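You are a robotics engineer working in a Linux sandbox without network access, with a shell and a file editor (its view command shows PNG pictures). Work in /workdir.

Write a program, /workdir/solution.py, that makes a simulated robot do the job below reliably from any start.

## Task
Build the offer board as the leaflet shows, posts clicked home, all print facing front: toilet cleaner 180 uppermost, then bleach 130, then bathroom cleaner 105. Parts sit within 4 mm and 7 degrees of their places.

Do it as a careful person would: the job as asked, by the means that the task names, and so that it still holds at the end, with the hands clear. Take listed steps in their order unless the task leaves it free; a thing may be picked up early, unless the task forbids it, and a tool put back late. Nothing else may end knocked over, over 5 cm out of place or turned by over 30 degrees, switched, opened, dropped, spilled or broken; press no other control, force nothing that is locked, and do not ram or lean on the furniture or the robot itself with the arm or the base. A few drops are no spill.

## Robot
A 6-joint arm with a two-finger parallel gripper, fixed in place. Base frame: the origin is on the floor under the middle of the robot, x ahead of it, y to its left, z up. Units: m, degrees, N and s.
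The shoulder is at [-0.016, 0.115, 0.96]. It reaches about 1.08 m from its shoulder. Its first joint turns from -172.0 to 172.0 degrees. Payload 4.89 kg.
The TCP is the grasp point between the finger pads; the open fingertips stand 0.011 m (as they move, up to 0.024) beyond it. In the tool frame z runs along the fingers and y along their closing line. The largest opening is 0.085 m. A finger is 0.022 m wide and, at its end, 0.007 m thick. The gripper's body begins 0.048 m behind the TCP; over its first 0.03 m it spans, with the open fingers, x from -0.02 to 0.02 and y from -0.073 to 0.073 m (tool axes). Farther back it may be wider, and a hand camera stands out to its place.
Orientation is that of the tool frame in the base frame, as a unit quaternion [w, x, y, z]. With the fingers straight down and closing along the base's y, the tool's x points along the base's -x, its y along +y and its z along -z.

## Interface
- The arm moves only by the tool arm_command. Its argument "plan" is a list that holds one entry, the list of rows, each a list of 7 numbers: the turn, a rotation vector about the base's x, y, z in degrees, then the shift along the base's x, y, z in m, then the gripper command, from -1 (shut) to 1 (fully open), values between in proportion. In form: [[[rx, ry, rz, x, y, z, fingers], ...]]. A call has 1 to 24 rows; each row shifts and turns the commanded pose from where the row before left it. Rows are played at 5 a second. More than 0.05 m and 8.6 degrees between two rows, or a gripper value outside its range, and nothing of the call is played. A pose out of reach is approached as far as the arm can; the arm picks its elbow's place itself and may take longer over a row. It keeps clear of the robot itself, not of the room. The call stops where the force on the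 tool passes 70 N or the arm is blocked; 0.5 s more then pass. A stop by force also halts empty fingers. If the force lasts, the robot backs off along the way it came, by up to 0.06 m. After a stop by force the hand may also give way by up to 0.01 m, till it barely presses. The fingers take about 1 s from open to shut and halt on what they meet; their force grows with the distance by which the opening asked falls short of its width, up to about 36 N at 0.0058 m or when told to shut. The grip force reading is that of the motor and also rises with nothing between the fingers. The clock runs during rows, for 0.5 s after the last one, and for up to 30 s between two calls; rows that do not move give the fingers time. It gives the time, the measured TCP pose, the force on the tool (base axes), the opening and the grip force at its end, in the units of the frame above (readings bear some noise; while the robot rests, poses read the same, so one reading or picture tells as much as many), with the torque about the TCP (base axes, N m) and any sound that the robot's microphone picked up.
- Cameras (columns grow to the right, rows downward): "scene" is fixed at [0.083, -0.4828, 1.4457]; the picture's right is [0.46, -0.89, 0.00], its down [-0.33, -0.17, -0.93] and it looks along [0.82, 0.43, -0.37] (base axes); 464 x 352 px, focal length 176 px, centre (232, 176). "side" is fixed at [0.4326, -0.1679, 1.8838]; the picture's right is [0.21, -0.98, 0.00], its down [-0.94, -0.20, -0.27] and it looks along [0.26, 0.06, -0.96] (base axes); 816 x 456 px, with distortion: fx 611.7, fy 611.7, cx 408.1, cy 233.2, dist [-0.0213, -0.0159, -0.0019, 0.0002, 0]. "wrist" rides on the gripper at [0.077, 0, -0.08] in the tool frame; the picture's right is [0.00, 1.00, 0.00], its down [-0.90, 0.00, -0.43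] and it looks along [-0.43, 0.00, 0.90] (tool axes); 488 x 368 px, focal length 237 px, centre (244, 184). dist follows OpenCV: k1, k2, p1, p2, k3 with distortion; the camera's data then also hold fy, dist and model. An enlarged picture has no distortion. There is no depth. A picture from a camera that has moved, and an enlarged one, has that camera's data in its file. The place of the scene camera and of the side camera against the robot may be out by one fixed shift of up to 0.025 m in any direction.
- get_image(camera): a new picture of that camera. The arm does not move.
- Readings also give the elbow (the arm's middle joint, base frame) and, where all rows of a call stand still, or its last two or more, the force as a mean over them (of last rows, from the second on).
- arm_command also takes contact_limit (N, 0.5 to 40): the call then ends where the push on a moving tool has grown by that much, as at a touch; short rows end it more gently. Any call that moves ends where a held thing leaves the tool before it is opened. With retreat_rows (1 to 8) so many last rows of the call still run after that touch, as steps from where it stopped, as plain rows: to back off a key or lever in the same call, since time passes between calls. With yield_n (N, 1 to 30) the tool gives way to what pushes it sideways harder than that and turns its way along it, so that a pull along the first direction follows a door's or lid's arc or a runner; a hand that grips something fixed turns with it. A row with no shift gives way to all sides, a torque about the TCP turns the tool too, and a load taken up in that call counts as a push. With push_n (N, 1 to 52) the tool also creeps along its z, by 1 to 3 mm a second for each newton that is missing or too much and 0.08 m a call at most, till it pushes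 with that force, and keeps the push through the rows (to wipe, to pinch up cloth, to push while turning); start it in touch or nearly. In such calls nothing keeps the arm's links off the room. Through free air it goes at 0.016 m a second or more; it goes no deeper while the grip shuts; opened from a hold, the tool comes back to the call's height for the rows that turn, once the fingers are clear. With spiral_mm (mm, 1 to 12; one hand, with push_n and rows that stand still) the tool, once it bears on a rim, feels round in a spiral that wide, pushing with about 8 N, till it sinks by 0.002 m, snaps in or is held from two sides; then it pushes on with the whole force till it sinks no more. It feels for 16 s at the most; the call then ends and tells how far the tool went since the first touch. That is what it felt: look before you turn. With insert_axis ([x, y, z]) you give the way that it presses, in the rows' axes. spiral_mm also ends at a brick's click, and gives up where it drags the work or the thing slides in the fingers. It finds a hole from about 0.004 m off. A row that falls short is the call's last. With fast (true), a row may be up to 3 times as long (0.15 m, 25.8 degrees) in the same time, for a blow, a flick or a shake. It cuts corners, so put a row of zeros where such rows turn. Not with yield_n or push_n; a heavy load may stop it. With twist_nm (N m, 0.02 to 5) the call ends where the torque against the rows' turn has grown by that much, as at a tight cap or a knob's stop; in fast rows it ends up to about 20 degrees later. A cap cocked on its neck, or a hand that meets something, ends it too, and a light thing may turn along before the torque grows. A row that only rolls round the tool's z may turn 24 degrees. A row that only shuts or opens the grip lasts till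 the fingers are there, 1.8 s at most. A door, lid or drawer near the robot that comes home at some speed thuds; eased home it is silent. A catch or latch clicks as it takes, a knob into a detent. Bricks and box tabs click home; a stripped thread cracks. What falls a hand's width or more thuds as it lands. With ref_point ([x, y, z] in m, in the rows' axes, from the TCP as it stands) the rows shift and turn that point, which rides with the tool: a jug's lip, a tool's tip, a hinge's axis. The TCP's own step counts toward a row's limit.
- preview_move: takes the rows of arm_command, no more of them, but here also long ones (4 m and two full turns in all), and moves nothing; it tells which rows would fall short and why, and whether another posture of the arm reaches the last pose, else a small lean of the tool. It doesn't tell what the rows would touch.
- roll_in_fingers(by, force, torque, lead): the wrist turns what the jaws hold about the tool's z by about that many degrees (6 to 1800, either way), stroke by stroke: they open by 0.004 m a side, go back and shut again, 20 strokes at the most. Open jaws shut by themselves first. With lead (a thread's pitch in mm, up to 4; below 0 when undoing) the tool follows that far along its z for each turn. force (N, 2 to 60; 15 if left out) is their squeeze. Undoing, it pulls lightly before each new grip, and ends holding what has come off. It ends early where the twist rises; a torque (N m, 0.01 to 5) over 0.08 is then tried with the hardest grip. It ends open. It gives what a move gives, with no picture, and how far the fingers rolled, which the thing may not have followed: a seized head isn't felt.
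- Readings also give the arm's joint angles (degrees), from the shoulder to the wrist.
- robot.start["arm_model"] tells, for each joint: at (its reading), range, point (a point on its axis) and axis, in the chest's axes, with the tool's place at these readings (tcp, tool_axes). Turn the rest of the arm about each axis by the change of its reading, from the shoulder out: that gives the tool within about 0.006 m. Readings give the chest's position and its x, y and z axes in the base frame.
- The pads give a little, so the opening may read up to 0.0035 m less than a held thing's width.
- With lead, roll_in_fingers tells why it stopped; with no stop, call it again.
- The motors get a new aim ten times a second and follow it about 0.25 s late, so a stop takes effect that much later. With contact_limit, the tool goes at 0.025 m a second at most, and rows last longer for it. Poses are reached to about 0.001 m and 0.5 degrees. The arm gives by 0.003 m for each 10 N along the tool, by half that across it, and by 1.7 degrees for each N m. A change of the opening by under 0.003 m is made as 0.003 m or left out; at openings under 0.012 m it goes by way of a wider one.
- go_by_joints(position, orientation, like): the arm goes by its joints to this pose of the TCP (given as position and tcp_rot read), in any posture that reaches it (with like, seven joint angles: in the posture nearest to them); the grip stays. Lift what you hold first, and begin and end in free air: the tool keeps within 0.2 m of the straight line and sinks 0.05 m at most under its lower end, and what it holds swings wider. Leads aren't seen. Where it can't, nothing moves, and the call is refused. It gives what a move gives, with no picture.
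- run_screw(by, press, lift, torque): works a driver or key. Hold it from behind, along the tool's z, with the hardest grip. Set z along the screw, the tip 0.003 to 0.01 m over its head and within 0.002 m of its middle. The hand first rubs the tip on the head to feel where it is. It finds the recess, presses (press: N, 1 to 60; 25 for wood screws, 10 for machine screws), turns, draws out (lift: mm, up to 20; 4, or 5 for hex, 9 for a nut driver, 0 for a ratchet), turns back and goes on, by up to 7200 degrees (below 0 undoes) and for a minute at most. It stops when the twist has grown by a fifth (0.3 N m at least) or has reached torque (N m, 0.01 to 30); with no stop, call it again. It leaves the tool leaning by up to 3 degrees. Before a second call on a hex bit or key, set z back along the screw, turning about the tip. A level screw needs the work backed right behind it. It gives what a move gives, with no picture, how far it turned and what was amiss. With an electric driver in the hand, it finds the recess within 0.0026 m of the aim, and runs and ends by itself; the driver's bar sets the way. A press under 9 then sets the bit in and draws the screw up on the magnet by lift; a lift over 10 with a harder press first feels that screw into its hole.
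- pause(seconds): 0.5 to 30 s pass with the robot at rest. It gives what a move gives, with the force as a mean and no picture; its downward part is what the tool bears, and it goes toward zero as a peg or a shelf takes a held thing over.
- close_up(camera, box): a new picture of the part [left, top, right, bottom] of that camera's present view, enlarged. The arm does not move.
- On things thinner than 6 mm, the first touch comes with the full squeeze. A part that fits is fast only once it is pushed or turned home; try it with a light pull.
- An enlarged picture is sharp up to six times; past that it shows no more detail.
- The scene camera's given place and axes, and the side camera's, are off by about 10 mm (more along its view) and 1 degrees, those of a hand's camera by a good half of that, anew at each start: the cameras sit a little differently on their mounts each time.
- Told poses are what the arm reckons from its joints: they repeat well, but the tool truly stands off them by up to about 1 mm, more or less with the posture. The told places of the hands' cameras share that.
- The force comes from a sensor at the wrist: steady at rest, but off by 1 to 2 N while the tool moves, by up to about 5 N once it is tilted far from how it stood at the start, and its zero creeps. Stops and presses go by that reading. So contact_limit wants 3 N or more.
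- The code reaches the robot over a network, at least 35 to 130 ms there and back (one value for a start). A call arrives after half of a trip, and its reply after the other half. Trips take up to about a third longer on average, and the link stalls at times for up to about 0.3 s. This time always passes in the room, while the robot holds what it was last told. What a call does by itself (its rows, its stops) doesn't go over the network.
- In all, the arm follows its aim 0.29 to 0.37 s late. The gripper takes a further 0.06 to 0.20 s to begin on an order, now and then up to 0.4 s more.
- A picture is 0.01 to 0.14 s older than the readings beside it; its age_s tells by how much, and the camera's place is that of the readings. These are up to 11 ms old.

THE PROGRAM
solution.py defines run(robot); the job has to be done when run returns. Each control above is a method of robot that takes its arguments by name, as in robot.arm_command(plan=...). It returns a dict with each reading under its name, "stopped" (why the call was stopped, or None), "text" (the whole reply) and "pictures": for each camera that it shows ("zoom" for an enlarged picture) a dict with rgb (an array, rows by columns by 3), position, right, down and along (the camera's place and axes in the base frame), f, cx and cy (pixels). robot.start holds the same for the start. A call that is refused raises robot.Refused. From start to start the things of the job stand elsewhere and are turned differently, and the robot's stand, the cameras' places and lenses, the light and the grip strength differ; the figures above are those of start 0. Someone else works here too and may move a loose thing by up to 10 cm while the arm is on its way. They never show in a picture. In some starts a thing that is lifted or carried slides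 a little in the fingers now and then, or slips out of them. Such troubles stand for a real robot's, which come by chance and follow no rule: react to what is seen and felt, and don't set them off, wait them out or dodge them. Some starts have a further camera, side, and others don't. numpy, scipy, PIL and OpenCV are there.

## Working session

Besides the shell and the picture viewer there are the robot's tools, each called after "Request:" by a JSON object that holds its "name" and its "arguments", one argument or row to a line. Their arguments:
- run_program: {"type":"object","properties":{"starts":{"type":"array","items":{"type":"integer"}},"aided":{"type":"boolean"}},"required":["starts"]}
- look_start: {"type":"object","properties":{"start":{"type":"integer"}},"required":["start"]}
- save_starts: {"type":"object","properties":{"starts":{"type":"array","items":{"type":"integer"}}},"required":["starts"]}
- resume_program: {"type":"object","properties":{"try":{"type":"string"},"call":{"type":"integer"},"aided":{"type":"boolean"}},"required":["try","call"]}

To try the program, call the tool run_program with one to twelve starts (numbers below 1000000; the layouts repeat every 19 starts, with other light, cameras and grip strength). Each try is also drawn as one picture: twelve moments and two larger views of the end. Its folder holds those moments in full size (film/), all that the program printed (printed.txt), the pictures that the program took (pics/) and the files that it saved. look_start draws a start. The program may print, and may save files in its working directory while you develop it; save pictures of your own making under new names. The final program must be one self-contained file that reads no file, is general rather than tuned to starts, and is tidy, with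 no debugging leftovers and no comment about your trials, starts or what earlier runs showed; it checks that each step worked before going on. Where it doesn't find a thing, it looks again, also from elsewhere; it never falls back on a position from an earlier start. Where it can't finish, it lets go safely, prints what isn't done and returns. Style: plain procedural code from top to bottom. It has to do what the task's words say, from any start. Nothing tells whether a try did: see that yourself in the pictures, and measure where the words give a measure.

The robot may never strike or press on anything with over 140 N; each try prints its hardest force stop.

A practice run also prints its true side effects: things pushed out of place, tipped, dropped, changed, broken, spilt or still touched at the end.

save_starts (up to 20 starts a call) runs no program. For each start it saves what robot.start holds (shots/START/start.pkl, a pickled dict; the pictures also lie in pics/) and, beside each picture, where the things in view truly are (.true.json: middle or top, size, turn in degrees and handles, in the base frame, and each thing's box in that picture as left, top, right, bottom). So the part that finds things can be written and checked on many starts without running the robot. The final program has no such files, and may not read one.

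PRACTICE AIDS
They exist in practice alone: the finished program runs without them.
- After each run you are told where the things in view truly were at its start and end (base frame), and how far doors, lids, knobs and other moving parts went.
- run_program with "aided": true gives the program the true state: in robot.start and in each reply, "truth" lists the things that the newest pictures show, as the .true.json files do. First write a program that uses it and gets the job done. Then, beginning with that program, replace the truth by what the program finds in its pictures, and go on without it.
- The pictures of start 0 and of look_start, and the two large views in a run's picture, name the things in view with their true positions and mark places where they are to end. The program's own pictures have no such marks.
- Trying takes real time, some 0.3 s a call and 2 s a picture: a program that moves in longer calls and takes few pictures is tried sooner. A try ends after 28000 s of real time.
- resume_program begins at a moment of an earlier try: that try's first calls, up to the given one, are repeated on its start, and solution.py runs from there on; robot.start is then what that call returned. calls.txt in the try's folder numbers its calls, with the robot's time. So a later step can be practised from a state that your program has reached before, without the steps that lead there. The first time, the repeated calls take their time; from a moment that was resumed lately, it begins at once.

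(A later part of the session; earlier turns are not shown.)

```bash
cd /workdir && cat src/30_arm* src/35_route*
```

```text
# ---------------------------------------------------------------- the arm and the hand

SHOULDER = np.array([0.06, 0.0, 0.96])
UPPER_ARM, FOREARM, WRIST_SIDE, WRIST_LINK, WRIST_TO_TCP = 0.425, 0.392, 0.134, 0.1, 0.242
JOINT_LOW = np.radians([-100, -45, 10, -20, 25, -170])
JOINT_HIGH = np.radians([100, 100, 155, 262, 155, 170])
FULL_OPENING = 0.085
UP = np.array([0.0, 0.0, 1.0])
DOWNWARD = turn(y=180)


def joints_for(tool):
    """The joint angles (rad, elbow up) that give this tool pose, or None if it is out of reach."""
    wrist = tool[:3, 3] - WRIST_TO_TCP * tool[:3, 2] - SHOULDER
    radius = np.hypot(wrist[0], wrist[1])
    if radius < 0.2:
        return None
    pan = np.arctan2(wrist[1], wrist[0]) - np.arcsin(WRIST_SIDE / radius)
    ahead, left = np.array([np.cos(pan), np.sin(pan), 0]), np.array([-np.sin(pan), np.cos(pan), 0])
    forward, sideways, upward = tool[:3, 2] @ ahead, tool[:3, 2] @ left, tool[2, 2]
    slope = np.arctan2(-forward, -upward)
    link = np.cos(slope) * ahead - np.sin(slope) * UP
    out, high = (wrist - WRIST_LINK * link) @ ahead, (wrist - WRIST_LINK * link)[2]
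    bend = (out ** 2 + high ** 2 - UPPER_ARM ** 2 - FOREARM ** 2) / (2 * UPPER_ARM * FOREARM)
    if abs(bend) > 1:
        return None
    elbow = np.arccos(bend)
    lift = np.arctan2(out, high) - np.arctan2(FOREARM * np.sin(elbow), UPPER_ARM + FOREARM * bend)
    roll = np.arctan2(tool[:3, 1] @ link, -tool[:3, 0] @ link)
    joints = np.array([pan, lift, elbow, lift + elbow - slope, np.arccos(sideways), roll])
    return joints if np.all(joints > JOINT_LOW) and np.all(joints < JOINT_HIGH) else None


def arm_frames(joints):
    """Frames at the elbow, at the forearm's end and at the wrist's middle, and the tool's pose."""
    pan, lift, elbow, wrist, swing, roll = np.degrees(joints)
    at_elbow = shift(*SHOULDER) @ turn(z=pan) @ turn(y=lift) @ shift(z=UPPER_ARM) @ turn(y=elbow)
    at_end = at_elbow @ shift(z=FOREARM) @ turn(y=-wrist)
    at_wrist = at_end @ shift(WRIST_LINK, WRIST_SIDE) @ turn(x=90 - swing)
    return at_elbow, at_end, at_wrist, at_wrist @ shift(z=-WRIST_TO_TCP) @ DOWNWARD @ turn(z=roll)


def fingertip(opening):
    """How far the fingertips stand beyond the TCP."""
    return np.sqrt(0.057 ** 2 - (opening / 2 - 0.0057) ** 2) - 0.033


def hand_boxes(opening):
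    """Fingers, linkage, body and camera of the hand in the tool frame; the two pads come first."""
    half, tip = opening / 2, fingertip(opening)
    links = [(0.011, 0.007, 0.038, 0.0), (0.008, 0.0132, 0.04, 0.007), (0.017, 0.017, 0.056, 0.036),
             (0.012, 0.032, 0.056, 0.040)]
    fingers = [box(-x, x, side * half, side * (half + y), tip - back, tip - front)
               for x, y, back, front in links for side in (-1, 1)]
    wide = 0.052 + half * 0.52
    return joined(*fingers, box(-0.02, 0.02, -wide, wide, -0.06, tip - 0.056),
                  box(-0.02, 0.02, -0.069, 0.069, -0.108, -0.052),
                  box(-0.04, 0.04, -0.021, 0.021, -0.2, -0.088), box(-0.021, 0.021, -0.04, 0.04, -0.2, -0.088),
                  box(-0.032, 0.032, -0.032, 0.032, -0.2, -0.088), box(-0.048, 0, -0.01, 0.01, -0.19, -0.17),
                  box(-0.064, -0.03, -0.02, 0.02, -0.135, -0.078),
                  box(0.062, 0.103, -0.019, 0.019, -0.128, -0.081), box(0.03, 0.07, -0.01, 0.01, -0.142, -0.11))


STAND = box(-0.2, 0.19, -0.15, 0.15, 0, 1.0)
FOREARM_BOX = box(-0.04, 0.04, -0.033, 0.047, 0.0, FOREARM)
WRIST_BOXES = box(-0.042, 0.042, -0.055, 0.18, -0.042, 0.042), box(-0.11, 0.042, -0.042, 0.042, -0.06, 0.06)


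def robot_boxes(tool, hand):
    """The boxes of the hand and of the outer arm at a tool pose, or None if it is out of reach."""
    joints = joints_for(tool)
    if joints is None:
        return None
    at_elbow, at_end, at_wrist, _ = arm_frames(joints)
    hand, forearm = placed(tool, hand), placed(at_elbow, FOREARM_BOX)
    wrist = joined(placed(at_end, WRIST_BOXES[0]), placed(at_wrist, WRIST_BOXES[1]))
    if joints[3] > np.pi and min(gap(hand, forearm), gap(joined(forearm, wrist), STAND)) < 0.008:
        return None
    return joined(hand, forearm, wrist)


def clearance(tools, hand, obstacles):
    """The least gap between the robot and the obstacles over these tool poses; -1 if out of reach."""
    sets = [robot_boxes(tool, hand) for tool in tools]
    return -1.0 if any(s is None for s in sets) else gap(joined(*sets), obstacles)


# ---------------------------------------------------------------- moving

def note(reply):
    """Keeps the readings of a reply."""
    w, x, y, z = reply["tcp_rot"]
    job.tool = shift(*reply["position"])
    job.tool[:3, :3] = Rotation.from_quat([x, y, z, w]).as_matrix()
    job.force = np.array(reply.get("mean force", reply["force"]))
    job.opening = reply["grip_width"]
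    job.clicked |= any(word in reply["text"].partition("heard:")[2] for word in ("snap", "click"))
    if job.held and job.opening < 0.4 * job.move.grip.width:
        part, job.held, job.aim = job.held, None, job.tool
        lose(part, job.tool @ job.in_hand)
        raise Setback("it slipped out of the fingers")


def play(tools, rest=0, **options):
    """Moves the commanded pose through these tool poses, a row each. False if it was stopped."""
    fingers = float(np.clip(2 * job.asked_opening / FULL_OPENING - 1, -1, 1))
    tools = [job.aim, *tools]
    tools += [tools[-1]] * rest
    for first in range(0, len(tools) - 1, 24):
        batch = tools[first:first + 25]
        rows = [[*turn_between(a, b).tolist(), *(b[:3, 3] - a[:3, 3]).tolist(), fingers]
                for a, b in zip(batch, batch[1:])]
        reply = job.robot.arm_command(plan=[rows], **options)
        note(reply)
        if reply["stopped"] or "out of reach" in reply["text"]:
            job.aim = job.tool
            if "on the row's line" in reply["text"]:
                way = [pose for a, b in zip(batch, batch[1:]) for pose in line(a, b, 0.0002)]
                job.aim = min(way, key=lambda pose: distance(pose, job.tool))
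            return False
        job.aim = batch[-1]
    return True


def line(a, b, step=0.02):
    """Tool poses on the straight way from a (left out) to b."""
    count = int(np.ceil(max(distance(a, b) / step, angle(a, b) / min(7.0, step * 500), 1) - 1e-6))
    rotation, poses = turn_between(a, b), []
    for share in np.arange(1, count + 1) / count:
        pose = turn(*rotation * share) @ a
        pose[:3, 3] = a[:3, 3] + share * (b[:3, 3] - a[:3, 3])
        poses.append(pose)
    return poses


def swing(a, b):
    """Tool poses from a (left out) to b with the joints turning evenly, starting and ending gently."""
    start, end = joints_for(a), joints_for(b)
    if start is None or end is None:
        return None
    count = int(max(distance(a, b) / 0.03, angle(a, b) / 5.5)) + 2
    while True:
        shares = np.linspace(0, 1, count + 1)[1:]
        shares -= 0.6 * np.sin(2 * np.pi * shares) / (2 * np.pi)
        poses = [arm_frames(start + share * (end - start))[3] for share in shares]
        if all(distance(p, q) < 0.048 and angle(p, q) < 8.4 for p, q in zip([a] + poses, poses)):
            return poses
        count += 1 + count // 8


def set_fingers(opening):
    job.asked_opening = opening
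    play([], rest=3)


def lifted(tool, height):
    """The tool pose raised, and drawn back toward the robot if reach demands it."""
    inward = np.r_[SHOULDER[:2] - tool[:2, 3], 0]
    for back in np.arange(0, 0.2, 0.02):
        pose = shift(*(inward / np.linalg.norm(inward) * back + height * UP)) @ tool
        if joints_for(pose) is not None:
            return pose
    return tool


def in_lane(tool, lane):
    """The tool pose drawn forward to a lane that runs along the front of the board."""
    behind = apply(inverse(job.tray), tool[:3, 3])[0] - lane
    return shift(*-max(behind, 0) * job.tray[:3, 0]) @ tool


def room_along(stops, hand, things, step):
    """The least gap to the things on straight ways between these tool poses."""
    return clearance([pose for a, b in zip(stops, stops[1:]) for pose in line(a, b, step)], hand, things)


def room_needed(end, hand, things):
    """The gap to keep next to an end of a way: little less than there is at that end."""
    return np.clip(clearance([end], hand, things) - 0.001, 0.002, 0.012)


def arch(start, goal, hand, things):
    """Tool poses on the lowest way clear of the things: up, across and down. None if there is none."""
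    tight = [room_needed(end, hand, things) for end in (start, goal)]
    for (roomy, least), level in product(((0.029, 0.018), (0.012, 0.01)), np.arange(0.0, 0.42, 0.02)):
        top = min(start[2, 3], goal[2, 3]) + level
        first, last = [lifted(end, max(top - end[2, 3], 0)) for end in (start, goal)]
        if (clearance([first, last], hand, things) < least
                or room_along([start, first], hand, things, 0.005) < tight[0]
                or room_along([last, goal], hand, things, 0.005) < tight[1]):
            continue
        for lane in (1.0, -0.11, -0.15) if job.held else (1.0,):
            stops = [first, in_lane(first, lane), in_lane(last, lane), last]
            legs = [[b] if np.allclose(a, b) else swing(a, b) for a, b in zip(stops, stops[1:])]
            if None in legs:
                continue
            across = sum(legs, [])
            midway = [pose for pose in across if min(distance(pose, first), distance(pose, last)) > 0.06]
            if clearance(midway, hand, things) >= roomy and room_along(across, hand, things, 0.015) >= least - 0.002:
                return line(start, first, 0.025) + across + line(last, goal, 0.025)
    return None


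def edged_out(stops, hand, things):
    """The stops with one more: the best of some random short steps toward more room and height."""
    end, normal = stops[-1], job.random.normal
    steps = [shift(*normal(0, 0.02, 3)) @ end @ turn(*normal(0, 4, 3)) for _ in range(50)]
    steps.sort(key=lambda step: -clearance([step], hand, things) - 0.3 * step[2, 3])
    tight = room_needed(end, hand, things)
    return stops + [next((step for step in steps if room_along([end, step], hand, things, 0.004) >= tight), end)]


def route(start, goal, hand, things):
    """Tool poses from start to goal, edging out of tight spots at either end. None if there is no way."""
    out, into = [start], [goal]
    for _ in range(12 if joints_for(goal) is not None else 0):
        path = arch(out[-1], into[-1], hand, things)
        if path is not None:
            first, last = ([pose for a, b in zip(stops, stops[1:]) for pose in line(a, b)] for stops in (out, into[::-1]))
            return first + path + last
        out, into = edged_out(out, hand, things), edged_out(into, hand, things)
    return None


def carried_boxes():
    """The hand and what it holds, the latter also as low as it may slide."""
    hand = joined(hand_boxes(job.opening), hand_boxes(job.asked_opening)[:9])
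    if job.held is None:
        return hand
    sunk = shift(*job.tool[2, :3] * -0.012) @ job.in_hand
    return joined(hand, placed(job.in_hand, job.held.shape.boxes), placed(sunk, job.held.shape.boxes))


def travel(goal):
    """Takes the hand through free air to the goal, feeling its way where it passes near things."""
    hand, things = carried_boxes(), obstacles()
    path = route(job.aim, goal, hand, things)
    if path is None:
        raise Setback("there is no free way for the arm")
    near = [clearance([pose], hand, things) < 0.016 for pose in [job.aim] + path]
    steps = [(near[k] or near[k + 1], pose) for k, pose in enumerate(path)]
    for guarded, group in groupby(steps, key=lambda step: step[0]):
        if not play([pose for _, pose in group], rest=1, **({"contact_limit": 10} if guarded else {})):
            raise Setback("the arm was stopped on its way")
    if distance(job.aim, job.tool) > 0.0025 or angle(job.aim, job.tool) > 1:
        job.aim = job.tool
        feel_to(goal, 10)


def feel_to(goal, limit):
    """A straight move that must meet nothing before its end."""
    if not play(line(job.aim, goal, 0.005), rest=1, contact_limit=limit) and distance(job.tool, goal) > 0.003:
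        raise Setback("the hand met something")


def drawn_back(tool, by):
    """The tool pose clear of a part that was let go: straight up if the fingers point down."""
    steep = tool[2, 2] < -0.8 and abs(tool[2, 1]) < 0.3
    return shift(z=by) @ tool if steep else tool @ shift(z=-by)


def get_clear(least):
    """Lifts what is held, or draws the empty hand back, at least so far and on into free air."""
    hand, things = carried_boxes(), obstacles()
    ends = [shift(z=by) @ job.aim if job.held else drawn_back(job.aim, by) for by in np.arange(least, 0.27, 0.01)]
    feel_to(next((end for end in ends if clearance([end], hand, things) > 0.005), ends[0]), 25)


def viewpoint(target, yaw, slope, span, offset=12):
    """The tool pose whose camera sees the target from this far, along this heading and slope."""
    eye = apply(shift(*target) @ turn(z=yaw) @ turn(y=-slope), span * UP)
    axes = turn(z=yaw) @ turn(y=offset - slope) @ DOWNWARD
    return shift(*(eye - apply(axes, job.mount[:3, 3]))) @ axes
```

```bash
cd /workdir && cat src/40_fit* src/45_cal* src/50_find*
```

```text
# ---------------------------------------------------------------- pictures and fitting shapes to them

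def camera_pose(picture):
    pose = shift(*picture["position"])
    pose[:3, :3] = Rotation.from_matrix(np.c_[picture["right"], picture["down"], picture["along"]]).as_matrix()
    return pose


def as_view(picture):
    """A wrist picture with the tool pose and the finger opening at which it was taken."""
    rgb = np.asarray(picture["rgb"])
    tool = camera_pose(picture) @ inverse(job.told_mount)
    tool[:3, 3] = job.tool[:3, 3]
    return SimpleNamespace(rgb=rgb, image=np.sqrt(rgb.astype(np.float32) * 255), f=picture["f"], tool=tool,
                           centre=np.array([picture["cx"] - 0.5, picture["cy"] - 0.5]), opening=job.opening)


def project(view, points, mount=None):
    """Pixels and depths of points."""
    local = apply(inverse(view.tool @ (job.mount if mount is None else mount)), points)
    return view.centre + view.f * local[..., :2] / np.maximum(local[..., 2:], 0.01), local[..., 2]


def eye_of(view):
    return (view.tool @ job.mount)[:3, 3]


def on_level(view, pixels, z):
    """Where the rays of these pixels meet a level plane."""
    flat = (np.asarray(pixels) - view.centre) / view.f
    rays = np.concatenate([flat, np.ones_like(flat[..., :1])], -1) @ (view.tool @ job.mount)[:3, :3].T
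    return eye_of(view) + rays * (z - eye_of(view)[2]) / np.minimum(rays[..., 2:], -0.01)


def in_picture(view, pixels, border=0):
    return np.all((pixels >= border) & (pixels <= np.array(view.rgb.shape[1::-1]) - 1 - border), -1)


def snap(points=None, margin=0.01):
    """A wrist picture, enlarged to the part of it that holds the points."""
    height, width = job.lens.rgb.shape[:2]
    size = np.array([width, height], float)
    low, span = np.zeros(2), size
    if points is not None:
        job.lens.tool = job.tool
        pixels, depths = project(job.lens, np.reshape(points, (-1, 3)))
        pad = job.lens.f * margin / np.maximum(depths, 0.05)[:, None]
        first, last = np.clip((pixels - pad).min(0), 0, size), np.clip((pixels + pad).max(0), 0, size)
        span = size * np.clip(((last - first) / size).max(), 1 / 6, 1)
        low = np.clip((first + last - span) / 2, 0, size - span)
    reply = job.robot.close_up(camera="wrist", box=[*low.tolist(), *(low + span).tolist()])
    return as_view(reply["pictures"]["zoom"])


def edge_points(model, pose, view, blockers):
    """Points (in the part's axes) on the edges that show, their picture normals and their weights."""
    depth = max(project(view, apply(pose, model.middle))[1], 0.08)
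    ways = model.edges[:, 1] - model.edges[:, 0]
    counts = np.clip(np.linalg.norm(ways, axis=1) * view.f / depth / 7, 3, 150).astype(int)
    edge = np.repeat(np.arange(len(counts)), counts)
    shares = np.concatenate([(np.arange(n) + 1) / (n + 1) for n in counts])
    points = model.edges[edge, 0] + shares[:, None] * ways[edge]
    world = apply(pose, points)
    pixels, depths = project(view, world)
    along = project(view, apply(pose, points + 1e-3 * ways[edge]))[0] - pixels
    length = np.linalg.norm(along, axis=1)
    keep = np.nonzero(in_picture(view, pixels, 5) & (depths > 0.03) & (length > 0.005))[0]
    solids = joined(placed(pose, model.boxes), blockers, placed(view.tool, hand_boxes(view.opening)[:-2]))
    keep = keep[~hidden(eye_of(view), world[keep], solids)]
    keep = keep[::1 + len(keep) // 450]
    normals = along[keep, ::-1] * (-1, 1) / length[keep, None]
    per_edge = np.bincount(edge[keep], minlength=len(counts))[edge[keep]]
    return points[keep], normals, per_edge ** -0.5


def colour_steps(view, pixels, normals, reach):
    """The offsets (px) and strengths (0 to 1) of the clearest colour steps along each normal."""
    offsets = np.arange(-reach - 3, reach + 4, dtype=np.float32)
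    tangents = normals[:, ::-1] * (1, -1)
    profile = 0
    for side in (-2, -1, 0, 1, 2):
        grid = ((pixels + side * tangents)[:, None] + offsets[:, None] * normals[:, None]).astype(np.float32)
        profile = profile + cv2.remap(view.image, grid, None, cv2.INTER_LINEAR, borderMode=cv2.BORDER_REPLICATE) / 5
    slope = np.linalg.norm(gaussian_filter1d(profile, 0.9, axis=1, order=1), axis=2)
    noise = max(np.percentile(slope, 25), 0.25)
    before, here, after = slope[:, 2:-4], slope[:, 3:-3], slope[:, 4:-2]
    peaks = np.where((here > before) & (here >= after), np.maximum(here - 2.5 * noise, 0), 0)
    places = offsets[3:-3] + 0.5 * (before - after) / np.minimum(before - 2 * here + after, -1e-6)
    best = np.argsort(-peaks, axis=1)[:, :7]
    peaks = np.take_along_axis(peaks, best, 1)
    return np.take_along_axis(places, best, 1), peaks / (peaks + 2.5 * noise + 0.5)


def fit_shape(model, pose, views, doubt, blockers=joined(), pivot=None):
    """Moves a shape till its edges lie on the colour steps of the views.

    doubt holds the expected errors of the pose: three shifts (mm) and three turns (degrees) about
    the pivot frame, by default level at the part's middle. The result has the pose, the share of
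    the shown edges that found a step (support) and the matches for each view.
    """
    pivot = shift(*apply(pose, model.middle)) if pivot is None else pivot
    sigma = np.r_[np.array(doubt[:3]) / 1000, np.radians(doubt[3:])]
    held_at = inverse(pivot) @ pose
    random, state = np.random.default_rng(0), np.zeros(6)
    result = SimpleNamespace(pose=pose, support=0.0, weight=0.0, evidence=0.0, matches=[])
    for breadth, tries in ((1.0, 400), (0.3, 60), (0.05, 1)):
        pose = nudged(pivot, state * sigma) @ held_at
        rows, sampled = [], []
        for view in views:
            points, normals, weights = edge_points(model, pose, view, blockers)
            if len(points) < 3:
                continue
            pixels, depths = project(view, apply(pose, points))
            moved = [apply(nudged(pivot, (state + 0.01 * e) * sigma) @ held_at, points) for e in np.eye(6)]
            slopes = ((project(view, np.array(moved))[0] - pixels) * normals).sum(2).T / 0.01
            spread = np.linalg.norm(slopes, axis=1) * breadth
            reach = int(np.clip(2.5 * np.percentile(spread, 90) + 4, 6, 60))
            blur = np.maximum(0.8, (0.00015 if len(views) > 1 else 0.00005) * view.f / depths)
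            rows.append((slopes, weights, blur, spread, *colour_steps(view, pixels, normals, reach)))
            sampled.append((view, points, pixels, normals))
        if not rows:
            return result
        slopes, weights, blur, spread, places, strengths = map(np.concatenate, zip(*rows))
        steps = random.normal(size=(tries, 6)) * breadth * np.linspace(0, 1.3, tries)[:, None]
        for k, loose in enumerate((0.3, 0.2, 0.12, 0.07, 0.04, 0.02, 0.01, 0, 0, 0)):
            width = blur + loose * spread
            misses = places - (steps @ slopes.T)[:, :, None]
            fits = strengths * np.exp(-0.5 * (misses / width[:, None]) ** 2)
            nearest = fits.argmax(2)[:, :, None]
            fits, misses = np.take_along_axis(fits, nearest, 2)[..., 0], np.take_along_axis(misses, nearest, 2)[..., 0]
            scores = fits @ weights - 0.5 * ((state + steps) ** 2).sum(1)
            order = np.argsort(-scores)[:max(1, len(steps) * 2 // 3) if k > 1 else None]
            steps, fits, misses = steps[order], fits[order], misses[order]
            pull = (fits * weights / width ** 2)[:, :, None] * slopes
            normal = pull.transpose(0, 2, 1) @ slopes + np.eye(6)
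            steps = steps + np.linalg.solve(normal, ((pull * misses[:, :, None]).sum(1) - state - steps)[..., None])[..., 0]
        state = state + steps[0]
    result.pose = nudged(pivot, state * sigma) @ held_at
    result.support, result.weight = float(fits[0] @ weights / weights.sum()), float(weights.sum())
    result.evidence = (result.support - 0.3) * result.weight
    found = misses[0] + slopes @ steps[0]
    for view, points, pixels, normals in sampled:
        count = len(points)
        good = fits[0, :count] > 0.3
        result.matches.append((view, points[good], (pixels + found[:count, None] * normals)[good], normals[good]))
        found, fits = found[count:], fits[:, count:]
    return result


def best_fit(model, seeds, views, doubt, blockers=joined()):
    """The best of the fits from several first guesses, fitted once more."""
    best = max((fit_shape(model, seed, views, doubt, blockers) for seed in seeds), key=lambda fit: fit.evidence)
    return fit_shape(model, best.pose, views, np.minimum(doubt, 2), blockers)


def calibrate(base, views):
    """Finds the base's pose and the camera's true seat on the hand from views on all sides."""
    told, start, state = job.told_mount, levelled(base), np.zeros(12)
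    sigma = np.array([0.05] * 3 + [0.0001, 0.0001, 0.1] + [0.006] * 3 + [0.012] * 3)
    for doubt in ((8, 8, 8, 1, 1, 2), (2, 2, 2, 0.3, 0.3, 0.5), (0.7, 0.7, 0.7, 0.2, 0.2, 0.2)):
        fits = [fit_shape(SHAPES["base"], base, [view], doubt) for view in views]
        matches = [match for fit in fits for match in fit.matches]

        def misses(state):
            pose, mount = nudged(start, state[:6]), nudged(told, state[6:])
            return np.concatenate([state / sigma] + [
                ((project(view, apply(pose, points), mount)[0] - pixels) * normals).sum(1)
                for view, points, pixels, normals in matches])

        state = least_squares(misses, state, loss="soft_l1", x_scale=sigma).x
        base, job.mount = nudged(start, state[:6]), nudged(told, state[6:])
    return base, float(np.median([fit.support for fit in fits]))


# ---------------------------------------------------------------- colours and print

WOOD = np.array([0.17, -0.27])
# The least edge support and colour contrast that prove a part whose colour is not a strong one.
PROOF = {"dark": (0.42, 0.3), "white": (0.35, 0.3), "grey": (0.48, -0.3)}


def colour_logs(view):
    """Pictures of the log ratios of red and of blue to green, and of the log brightness."""
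    logs = np.log(cv2.GaussianBlur(view.rgb.astype(np.float32), (0, 0), 0.8) + 4)
    return logs[..., 0] - logs[..., 1], logs[..., 2] - logs[..., 1], logs.mean(2)


def likeness(view, colour):
    """How well each pixel suits a colour, from 0 to 1, judged against the wood of the tray."""
    red, blue, light = colour_logs(view)
    red, blue = red - job.cast[0], blue - job.cast[1]
    wood = np.hypot(red - WOOD[0], blue - WOOD[1]) < 0.12
    light -= np.median(light[wood]) if wood.mean() > 0.05 else np.median(light)
    plain = (np.hypot(red, blue) < 0.27) & (blue > -0.2)
    unlike_table = np.clip(2 - 10 * (blue - red), 0, 1) + np.clip(-3 - 3 * light, 0, 1)
    scarlet = (red > 0.55) & (blue > -0.8 * red)
    suits = {"red": scarlet, "orange": (red > 0.3) & (blue < -0.36) & ~scarlet,
             "yellow": (blue < -0.45) & (np.abs(red + 0.07) < 0.23), "teal": (red < -0.3) & (np.abs(blue - 0.04) < 0.18),
             "blue": (blue > 0.25) & (red < 0), "dark": plain * np.clip(np.minimum(0.2 - 1.3 * light, unlike_table), 0, 1),
             "white": plain * (red > -0.06) * np.clip(1.2 + 1.5 * light, 0, 1) + scarlet,
             "grey": np.maximum(plain * (red > -0.06) * np.clip(1.5 + 2 * light, 0, 1), 0.4 * wood)}[colour]
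    lettered = colour not in ("dark", "grey")
    return cv2.morphologyEx(suits.astype(np.float32), cv2.MORPH_CLOSE, np.ones((5, 5) if lettered else (3, 3)))


def sample(picture, pixels, outside=0.0):
    if not pixels.size:
        return np.zeros(pixels.shape[:-1])
    grid = np.reshape(pixels, (-1, pixels.shape[-2], 2)).astype(np.float32)
    return cv2.remap(picture, grid, None, cv2.INTER_LINEAR, borderValue=outside).reshape(pixels.shape[:-1])


def print_field(part, pose, views):
    """The redness of the part's front, 2 px a mm, from the view that shows it best; None if none does."""
    half, low, high = PRINT_FIELDS[part.kind]
    y, z = np.meshgrid(np.arange(half, -half, -0.0005), np.arange(high, low, -0.0005))
    points = apply(pose, np.stack([np.full_like(y, -0.0024), y, z], -1))
    probes, best, field = points[::8, ::8].reshape(-1, 3), 0.0, None
    for view in views:
        way = eye_of(view) - probes.mean(0)
        facing = -way @ pose[:3, 0] / np.linalg.norm(way)
        screens = joined(solids(part), placed(view.tool, hand_boxes(view.opening)[:-2]))
        shown = in_picture(view, project(view, probes)[0]) & ~hidden(eye_of(view), probes, screens)
        detail = facing * view.f / np.linalg.norm(way)
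        if facing > 0.25 and shown.mean() > 0.8 and detail > best:
            best, field = detail, sample(colour_logs(view)[0], project(view, points)[0])
    return field


def digit_match(field, digit):
    """How well the front of a tile shows this digit, the right way up."""
    pattern = cv2.GaussianBlur(cv2.resize(DIGITS[digit], None, fx=4, fy=4), (0, 0), 1.5)
    return float(cv2.matchTemplate(field, pattern, cv2.TM_CCOEFF_NORMED).max())


def lettering(field):
    """Above 0 if a field bears print, below 0 if it is blank, 0 if it does not show."""
    if field is None:
        return 0.0
    smooth = cv2.GaussianBlur(field, (0, 0), 1)
    return float(np.clip(10 * (smooth - cv2.GaussianBlur(smooth, (0, 0), 4)).std() - 0.26, -0.3, 0.3))


def print_score(part, pose, views):
    """How well the print that shows, or a blank back, bears out this pose: above 0 if it does."""
    front, back = print_field(part, pose, views), print_field(part, pose @ turn(z=180), views)
    legible = digit_match(front, part.digit) - 0.5 if part.digit and front is not None else 0.0
    return lettering(front) - lettering(back) + legible


# ---------------------------------------------------------------- finding a part in pictures

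def silhouette(view, boxes):
    mask = np.zeros(view.rgb.shape[:2], np.uint8)
    for pixels in project(view, corners(boxes))[0]:
        cv2.fillConvexPoly(mask, cv2.convexHull(np.round(np.clip(pixels, -9000, 9000)).astype(np.int32)), 1)
    return cv2.dilate(mask, np.ones((3, 3))) > 0


def unexplained(part, view):
    """The likeness to the part's colour; middling where the hand or another part may hide it."""
    alike = [placed(other.pose, other.shape.boxes) for other in known_parts(part)
             if other.colour == part.colour or {other.colour, part.colour} == {"white", "red"}]
    ink = np.maximum(likeness(view, part.colour), 0.3 * silhouette(view, part_boxes(part, *ancestors(part))))
    ink[silhouette(view, joined(placed(view.tool, hand_boxes(view.opening)[:9]), *alike))] = 0.3
    return ink.astype(np.float32)


def edge_maps(view, scale):
    """Eight small pictures of how near a sharp edge runs, one for each direction."""
    image = cv2.resize(view.image, None, fx=scale, fy=scale, interpolation=cv2.INTER_AREA)
    sharp = cv2.GaussianBlur(image, (0, 0), 0.7) - cv2.GaussianBlur(image, (0, 0), 2.5)
    down, right = np.gradient(sharp, axis=(0, 1))
    steps = np.array([np.linalg.norm(np.cos(a) * down - np.sin(a) * right, axis=2) for a in np.arange(8) * np.pi / 8])
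    strength = np.maximum(steps.max(0) - 2 * np.median(steps), 0)
    maps = strength / (strength + 2.5) * (steps / (steps.max(0) + 1e-6)) ** 8
    return np.array([cv2.GaussianBlur(cv2.dilate(m.astype(np.float32), np.ones((2, 2))), (0, 0), 1) for m in maps])


def inner_points(model, count=40):
    random = np.random.default_rng(0)
    boxes = model.boxes[np.arange(count) % len(model.boxes)]
    spread = np.sin(random.uniform(-1.3, 1.3, (count, 3))) * boxes[:, :, 4]
    return boxes[:, :, 3] + np.einsum("nij,nj->ni", boxes[:, :, :3], spread)


def judge_for(part, views, inks, spot):
    """A quick function that rates many poses of the part near a spot by colour and edges."""
    model, random = part.shape, np.random.default_rng(0)
    ways = model.edges[:, 1] - model.edges[:, 0]
    lengths = np.linalg.norm(ways, axis=1)
    edge = random.choice(len(ways), 90, p=lengths ** 0.7 / (lengths ** 0.7).sum())
    points = model.edges[edge, 0] + random.uniform(0.1, 0.9, (90, 1)) * ways[edge]
    points = np.c_[np.r_[points, points + 0.01 * ways[edge], inner_points(model)], np.ones(220)].T.astype(np.float32)
    sides = Rotation.random(200, random_state=0).apply(UP)
    shows = ~np.array([hidden(model.middle + 0.4 * side, points[:3, :90].T, model.boxes) for side in sides])
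    scales = [min(1.0, np.linalg.norm(eye_of(view) - spot) / view.f / (0.0007 + model.size / 200)) for view in views]
    maps = [edge_maps(view, scale) for view, scale in zip(views, scales)]

    def judge(poses):
        total = 0.0
        for view, ink, scale, edges in zip(views, inks, scales, maps):
            local = (inverse(view.tool @ job.mount) @ poses)[:, :3].astype(np.float32) @ points
            u, v = (view.f * local[:, k] / np.maximum(local[:, 2], 0.01) + view.centre[k] for k in (0, 1))
            heading = np.arctan2(v[:, 90:180] - v[:, :90], u[:, 90:180] - u[:, :90])
            column, row = ((w[:, :90] + 0.5) * scale for w in (u, v))
            seen = (column > 0) & (column < edges.shape[2]) & (row > 0) & (row < edges.shape[1])
            toward = np.einsum("nij,ni->nj", poses[:, :3, :3], eye_of(view) - poses[:, :3] @ np.r_[model.middle, 1])
            found = edges[np.round(heading * 8 / np.pi).astype(int) % 8, (row * seen).astype(int),
                          (column * seen).astype(int)]
            total += ((found - 0.2) * seen * shows[(toward @ sides.T).argmax(1)]).mean(1) * 2
            total += sample(ink, np.stack([u[:, 180:], v[:, 180:]], -1), 0.3).mean(1) - 0.3
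        return total / len(views)

    return judge


def likely_spots(part, views, inks, near, reach):
    """Points over the table, within reach of near, where the part's colour shows in the views."""
    x, y = np.meshgrid(np.arange(-0.28, 0.17, 0.003), np.arange(-0.6, 0.6, 0.003), indexing="ij")
    points = apply(job.tray, np.stack([x, y, 0 * x], -1))
    points[..., 2] = level_at(points) + (0.004 if part.kind in ("tile", "star") else 0.012)
    pixels = [project(view, points)[0] for view in views]
    shown = sum(in_picture(view, p) for view, p in zip(views, pixels))
    share = sum(sample(ink * (ink > 0.35), p) for ink, p in zip(inks, pixels)) / np.maximum(shown, 1.5)
    width = 2.5 + part.shape.size * 10
    share = cv2.GaussianBlur(share, (0, 0), width) - 0.7 * cv2.GaussianBlur(share, (0, 0), 3 * width)
    share[np.linalg.norm(points[..., :2] - near[:2], axis=2) > reach] = 0
    spots = []
    while share.max() > 0.08 and len(spots) < 5:
        spots.append(points[np.unravel_index(share.argmax(), share.shape)].copy())
        share[np.linalg.norm(points[..., :2] - spots[-1][:2], axis=2) < min(0.6 * part.shape.size, 0.06)] = 0
    return spots


def with_middles(model, rotations, middles):
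    poses = np.tile(np.eye(4), (len(middles), 1, 1))
    poses[:, :3, :3], poses[:, :3, 3] = rotations, middles - rotations @ model.middle
    return poses


def laid_down(model, poses):
    """The poses raised or lowered till the shape touches the floor."""
    points = np.r_[corners(model.boxes).reshape(-1, 3), inner_points(model, 20)] @ poses[:, :3, :3].transpose(0, 2, 1)
    points += poses[:, None, :3, 3]
    poses = poses.copy()
    poses[:, 2, 3] += (level_at(points) - points[..., 2]).max(1)
    return poses


def resting(part, pose):
    """The pose set exactly flat on the floor, if it is nearly so."""
    axes = np.r_[pose[:3, :3].T, -pose[:3, :3].T]
    tilt = np.cross(axes[axes[:, 2].argmax()], UP)
    level = with_middles(part.shape, (turn(*np.degrees(tilt)) @ pose)[None, :3, :3], middle_of(part, pose)[None])
    flat = laid_down(part.shape, level)[0]
    return flat if np.abs(points_of(part, flat) - points_of(part, pose))[:, 2].max() < 0.002 else pose


def scattered(model, rest, spot, flat, random, count=1200):
    """Random poses of a shape that lies on one side near a spot, flat or tilted."""
    tilts = random.normal(size=(count, 3)) * (0 if flat else (min(14, 0.7 / model.size), 14, 0))
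    yaws = Rotation.from_rotvec(random.uniform(0, 2 * np.pi, (count, 1)) * UP)
    rotations = (yaws * Rotation.from_rotvec(tilts, degrees=True)).as_matrix() @ rest[:3, :3]
    off_middle = np.einsum("nij,nj->ni", rotations, random.normal(size=(count, 3)) * model.boxes[0, :, 4] * 0.3)
    return laid_down(model, with_middles(model, rotations, spot + off_middle + random.normal(size=(count, 3)) * 0.004))


def climb(model, poses, judge, flat, random):
    """Improves the best of the poses by random steps; flat ones only slide and spin on the floor."""
    stride = 0.003 + model.size / 50
    swivel = np.minimum(stride / np.maximum(model.boxes[0, [1, 2, 0], 4], model.boxes[0, [2, 0, 1], 4]), 0.25)
    poses = poses[np.argsort(-judge(poses))[:14]]
    for breadth in np.geomspace(1, 0.15, 7 if flat else 11):
        steps = random.normal(size=(len(poses) * 24, 6)) * (random.random((len(poses) * 24, 6)) < 0.6) * breadth
        steps[::24] = 0
        parents = np.repeat(poses, 24, 0)
        turns = steps[:, 5:] * swivel.min() * parents[:, 2, :3] if flat else steps[:, 3:] * swivel
        tried = with_middles(model, parents[:, :3, :3] @ Rotation.from_rotvec(turns).as_matrix(),
                             parents[:, :3] @ np.r_[model.middle, 1] + stride * steps[:, :3])
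        tried = laid_down(model, tried) if flat else tried
        ratings = judge(tried).reshape(len(poses), 24)
        order = np.argsort(-ratings.max(1))[:max(4, len(poses) * 5 // 6)]
        poses = tried[order * 24 + ratings.argmax(1)[order]]
    return list(zip(ratings.max(1)[order], poses))


def colour_contrast(part, pose, views, inks):
    """How much better the part's colour suits the pixels inside its outline than those round it."""
    points, inside, around = apply(pose, inner_points(part.shape, 120)), [], []
    for view, ink in zip(views, inks):
        pixels = project(view, points)[0]
        screens = joined(solids(part), placed(view.tool, hand_boxes(view.opening)[:-2]))
        shown = in_picture(view, pixels) & ~hidden(eye_of(view), points, screens)
        if shown.sum() > 10:
            covered = silhouette(view, placed(pose, part.shape.boxes))
            width = 1 + 2 * int(np.clip(0.005 * view.f / distance(view.tool @ job.mount, pose), 3, 12))
            rim = (cv2.dilate(covered.astype(np.uint8), np.ones((width, width))) > 0) & ~covered
            inside += list(sample(ink, pixels[shown]))
            around += [ink[rim].mean() if rim.any() else 0.0] * shown.sum()
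    return float(np.mean(inside) - np.mean(around)) if inside else 0.0


def rated_fit(part, pose, views, inks, doubt, pivot=None):
    """A fit of the part, with a score for its edges and its colour, and whether both bear it out."""
    fit = fit_shape(part.shape, pose, views, doubt, solids(part), pivot)
    fit.contrast = colour_contrast(part, fit.pose, views, inks)
    fit.score = fit.weight * (fit.support - 0.2) * (1.0 if part.colour == "grey" else max(fit.contrast, 0.01))
    fit.score *= 1.2 if resting(part, fit.pose) is not fit.pose else 1.0
    support, contrast = PROOF.get(part.colour, (0.27, 0.45))
    guides = [post for post in job.parts if post.kind == "post" and post.home and part.kind != "post"]
    apart = gap(placed(fit.pose, part.shape.boxes), part_boxes(part, *ancestors(part), *guides)) > -0.006
    refuted = any(np.linalg.norm(middle_of(part, fit.pose) - point) < 0.015 for point in job.refuted)
    fit.good = fit.support > support and fit.contrast > contrast and apart and not refuted
    return fit


def guesses(part, views, inks, near, reach):
    """A few different poses that the part may have within reach of a point, flat ones and tilted ones."""
    model, random, rated = part.shape, job.random, {True: [], False: []}
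    for spot in likely_spots(part, views, inks, near, reach):
        shown = [k for k, view in enumerate(views) if in_picture(view, project(view, spot)[0], 4)]
        if len(shown) > 1:
            judge = judge_for(part, [views[k] for k in shown], [inks[k] for k in shown], spot)
            for rest, flat in product(RESTS[part.kind], rated):
                rated[flat] += climb(model, scattered(model, rest, spot, flat, random), judge, flat, random)
    poses = []
    for flat, limit in ((True, 4), (False, 8)):
        for _, pose in sorted(rated[flat], key=lambda found: -found[0]):
            apart = [np.linalg.norm(points_of(part, pose)[:, None] - points_of(part, other), axis=2) for other in poses]
            if len(poses) < limit and all(lengths.min(1).max() > 0.004 for lengths in apart):
                poses.append(pose)
    return poses


def free_holders(part):
    """The seats in the tray's holders for this kind of part that no other part takes up."""
    seats = [job.tray @ seat for seat in HOLDERS[part.kind]]
    return [seat for seat in seats if gap(placed(seat, part.shape.boxes), part_boxes(part)) > 0.001]


def right_way_round(part, pose, views, inks):
    """Of the poses with the same outline, the one that the print or the finer edges bear out."""
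    centre = shift(*part.shape.boxes[0, :, 3])
    poses = [pose] + [pose @ centre @ flip @ inverse(centre) for flip in LOOKALIKES[part.kind]]
    if part.kind in PRINT_FIELDS:
        return max(poses, key=lambda pose: print_score(part, pose, views))
    fits = [rated_fit(part, pose, views, inks, (1, 1, 1, 1, 1, 1)) for pose in poses]
    return max(fits, key=lambda fit: fit.score * (1 + 0.1 * fit.pose[2, 2])).pose


def shows_other_digit(part, pose, views):
    field = print_field(part, pose, views) if part.digit else None
    return field is not None and max(digit_match(field, d) for d in DIGITS) > max(digit_match(field, part.digit), 0.55)


def find(part, views, near, reach, expected, trust):
    """The part's pose within reach of a point, or None. An expected pose with trusty support will do."""
    if not views:
        return None
    inks, fits = [unexplained(part, view) for view in views], []
    for pose in expected:
        if not shows_other_digit(part, pose, views):
            fits.append(rated_fit(part, pose, views, inks, (2, 2, 1, 1, 2, 2)))
            if fits[-1].good and fits[-1].support > trust:
                break
    else:
        fits += [rated_fit(part, pose, views, inks, (2, 2, 2, 4, 4, 4)) for pose in guesses(part, views, inks, near, reach)]
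    trace("find", part.name, [f"{f.support:.2f}/{f.contrast:.2f}/{f.score:.0f}" for f in fits])
    for fit in sorted((fit for fit in fits if fit.good), key=lambda fit: -fit.score):
        pose = right_way_round(part, fit.pose, views, inks)
        if not shows_other_digit(part, pose, views):
            return resting(part, pose)
    return None
```

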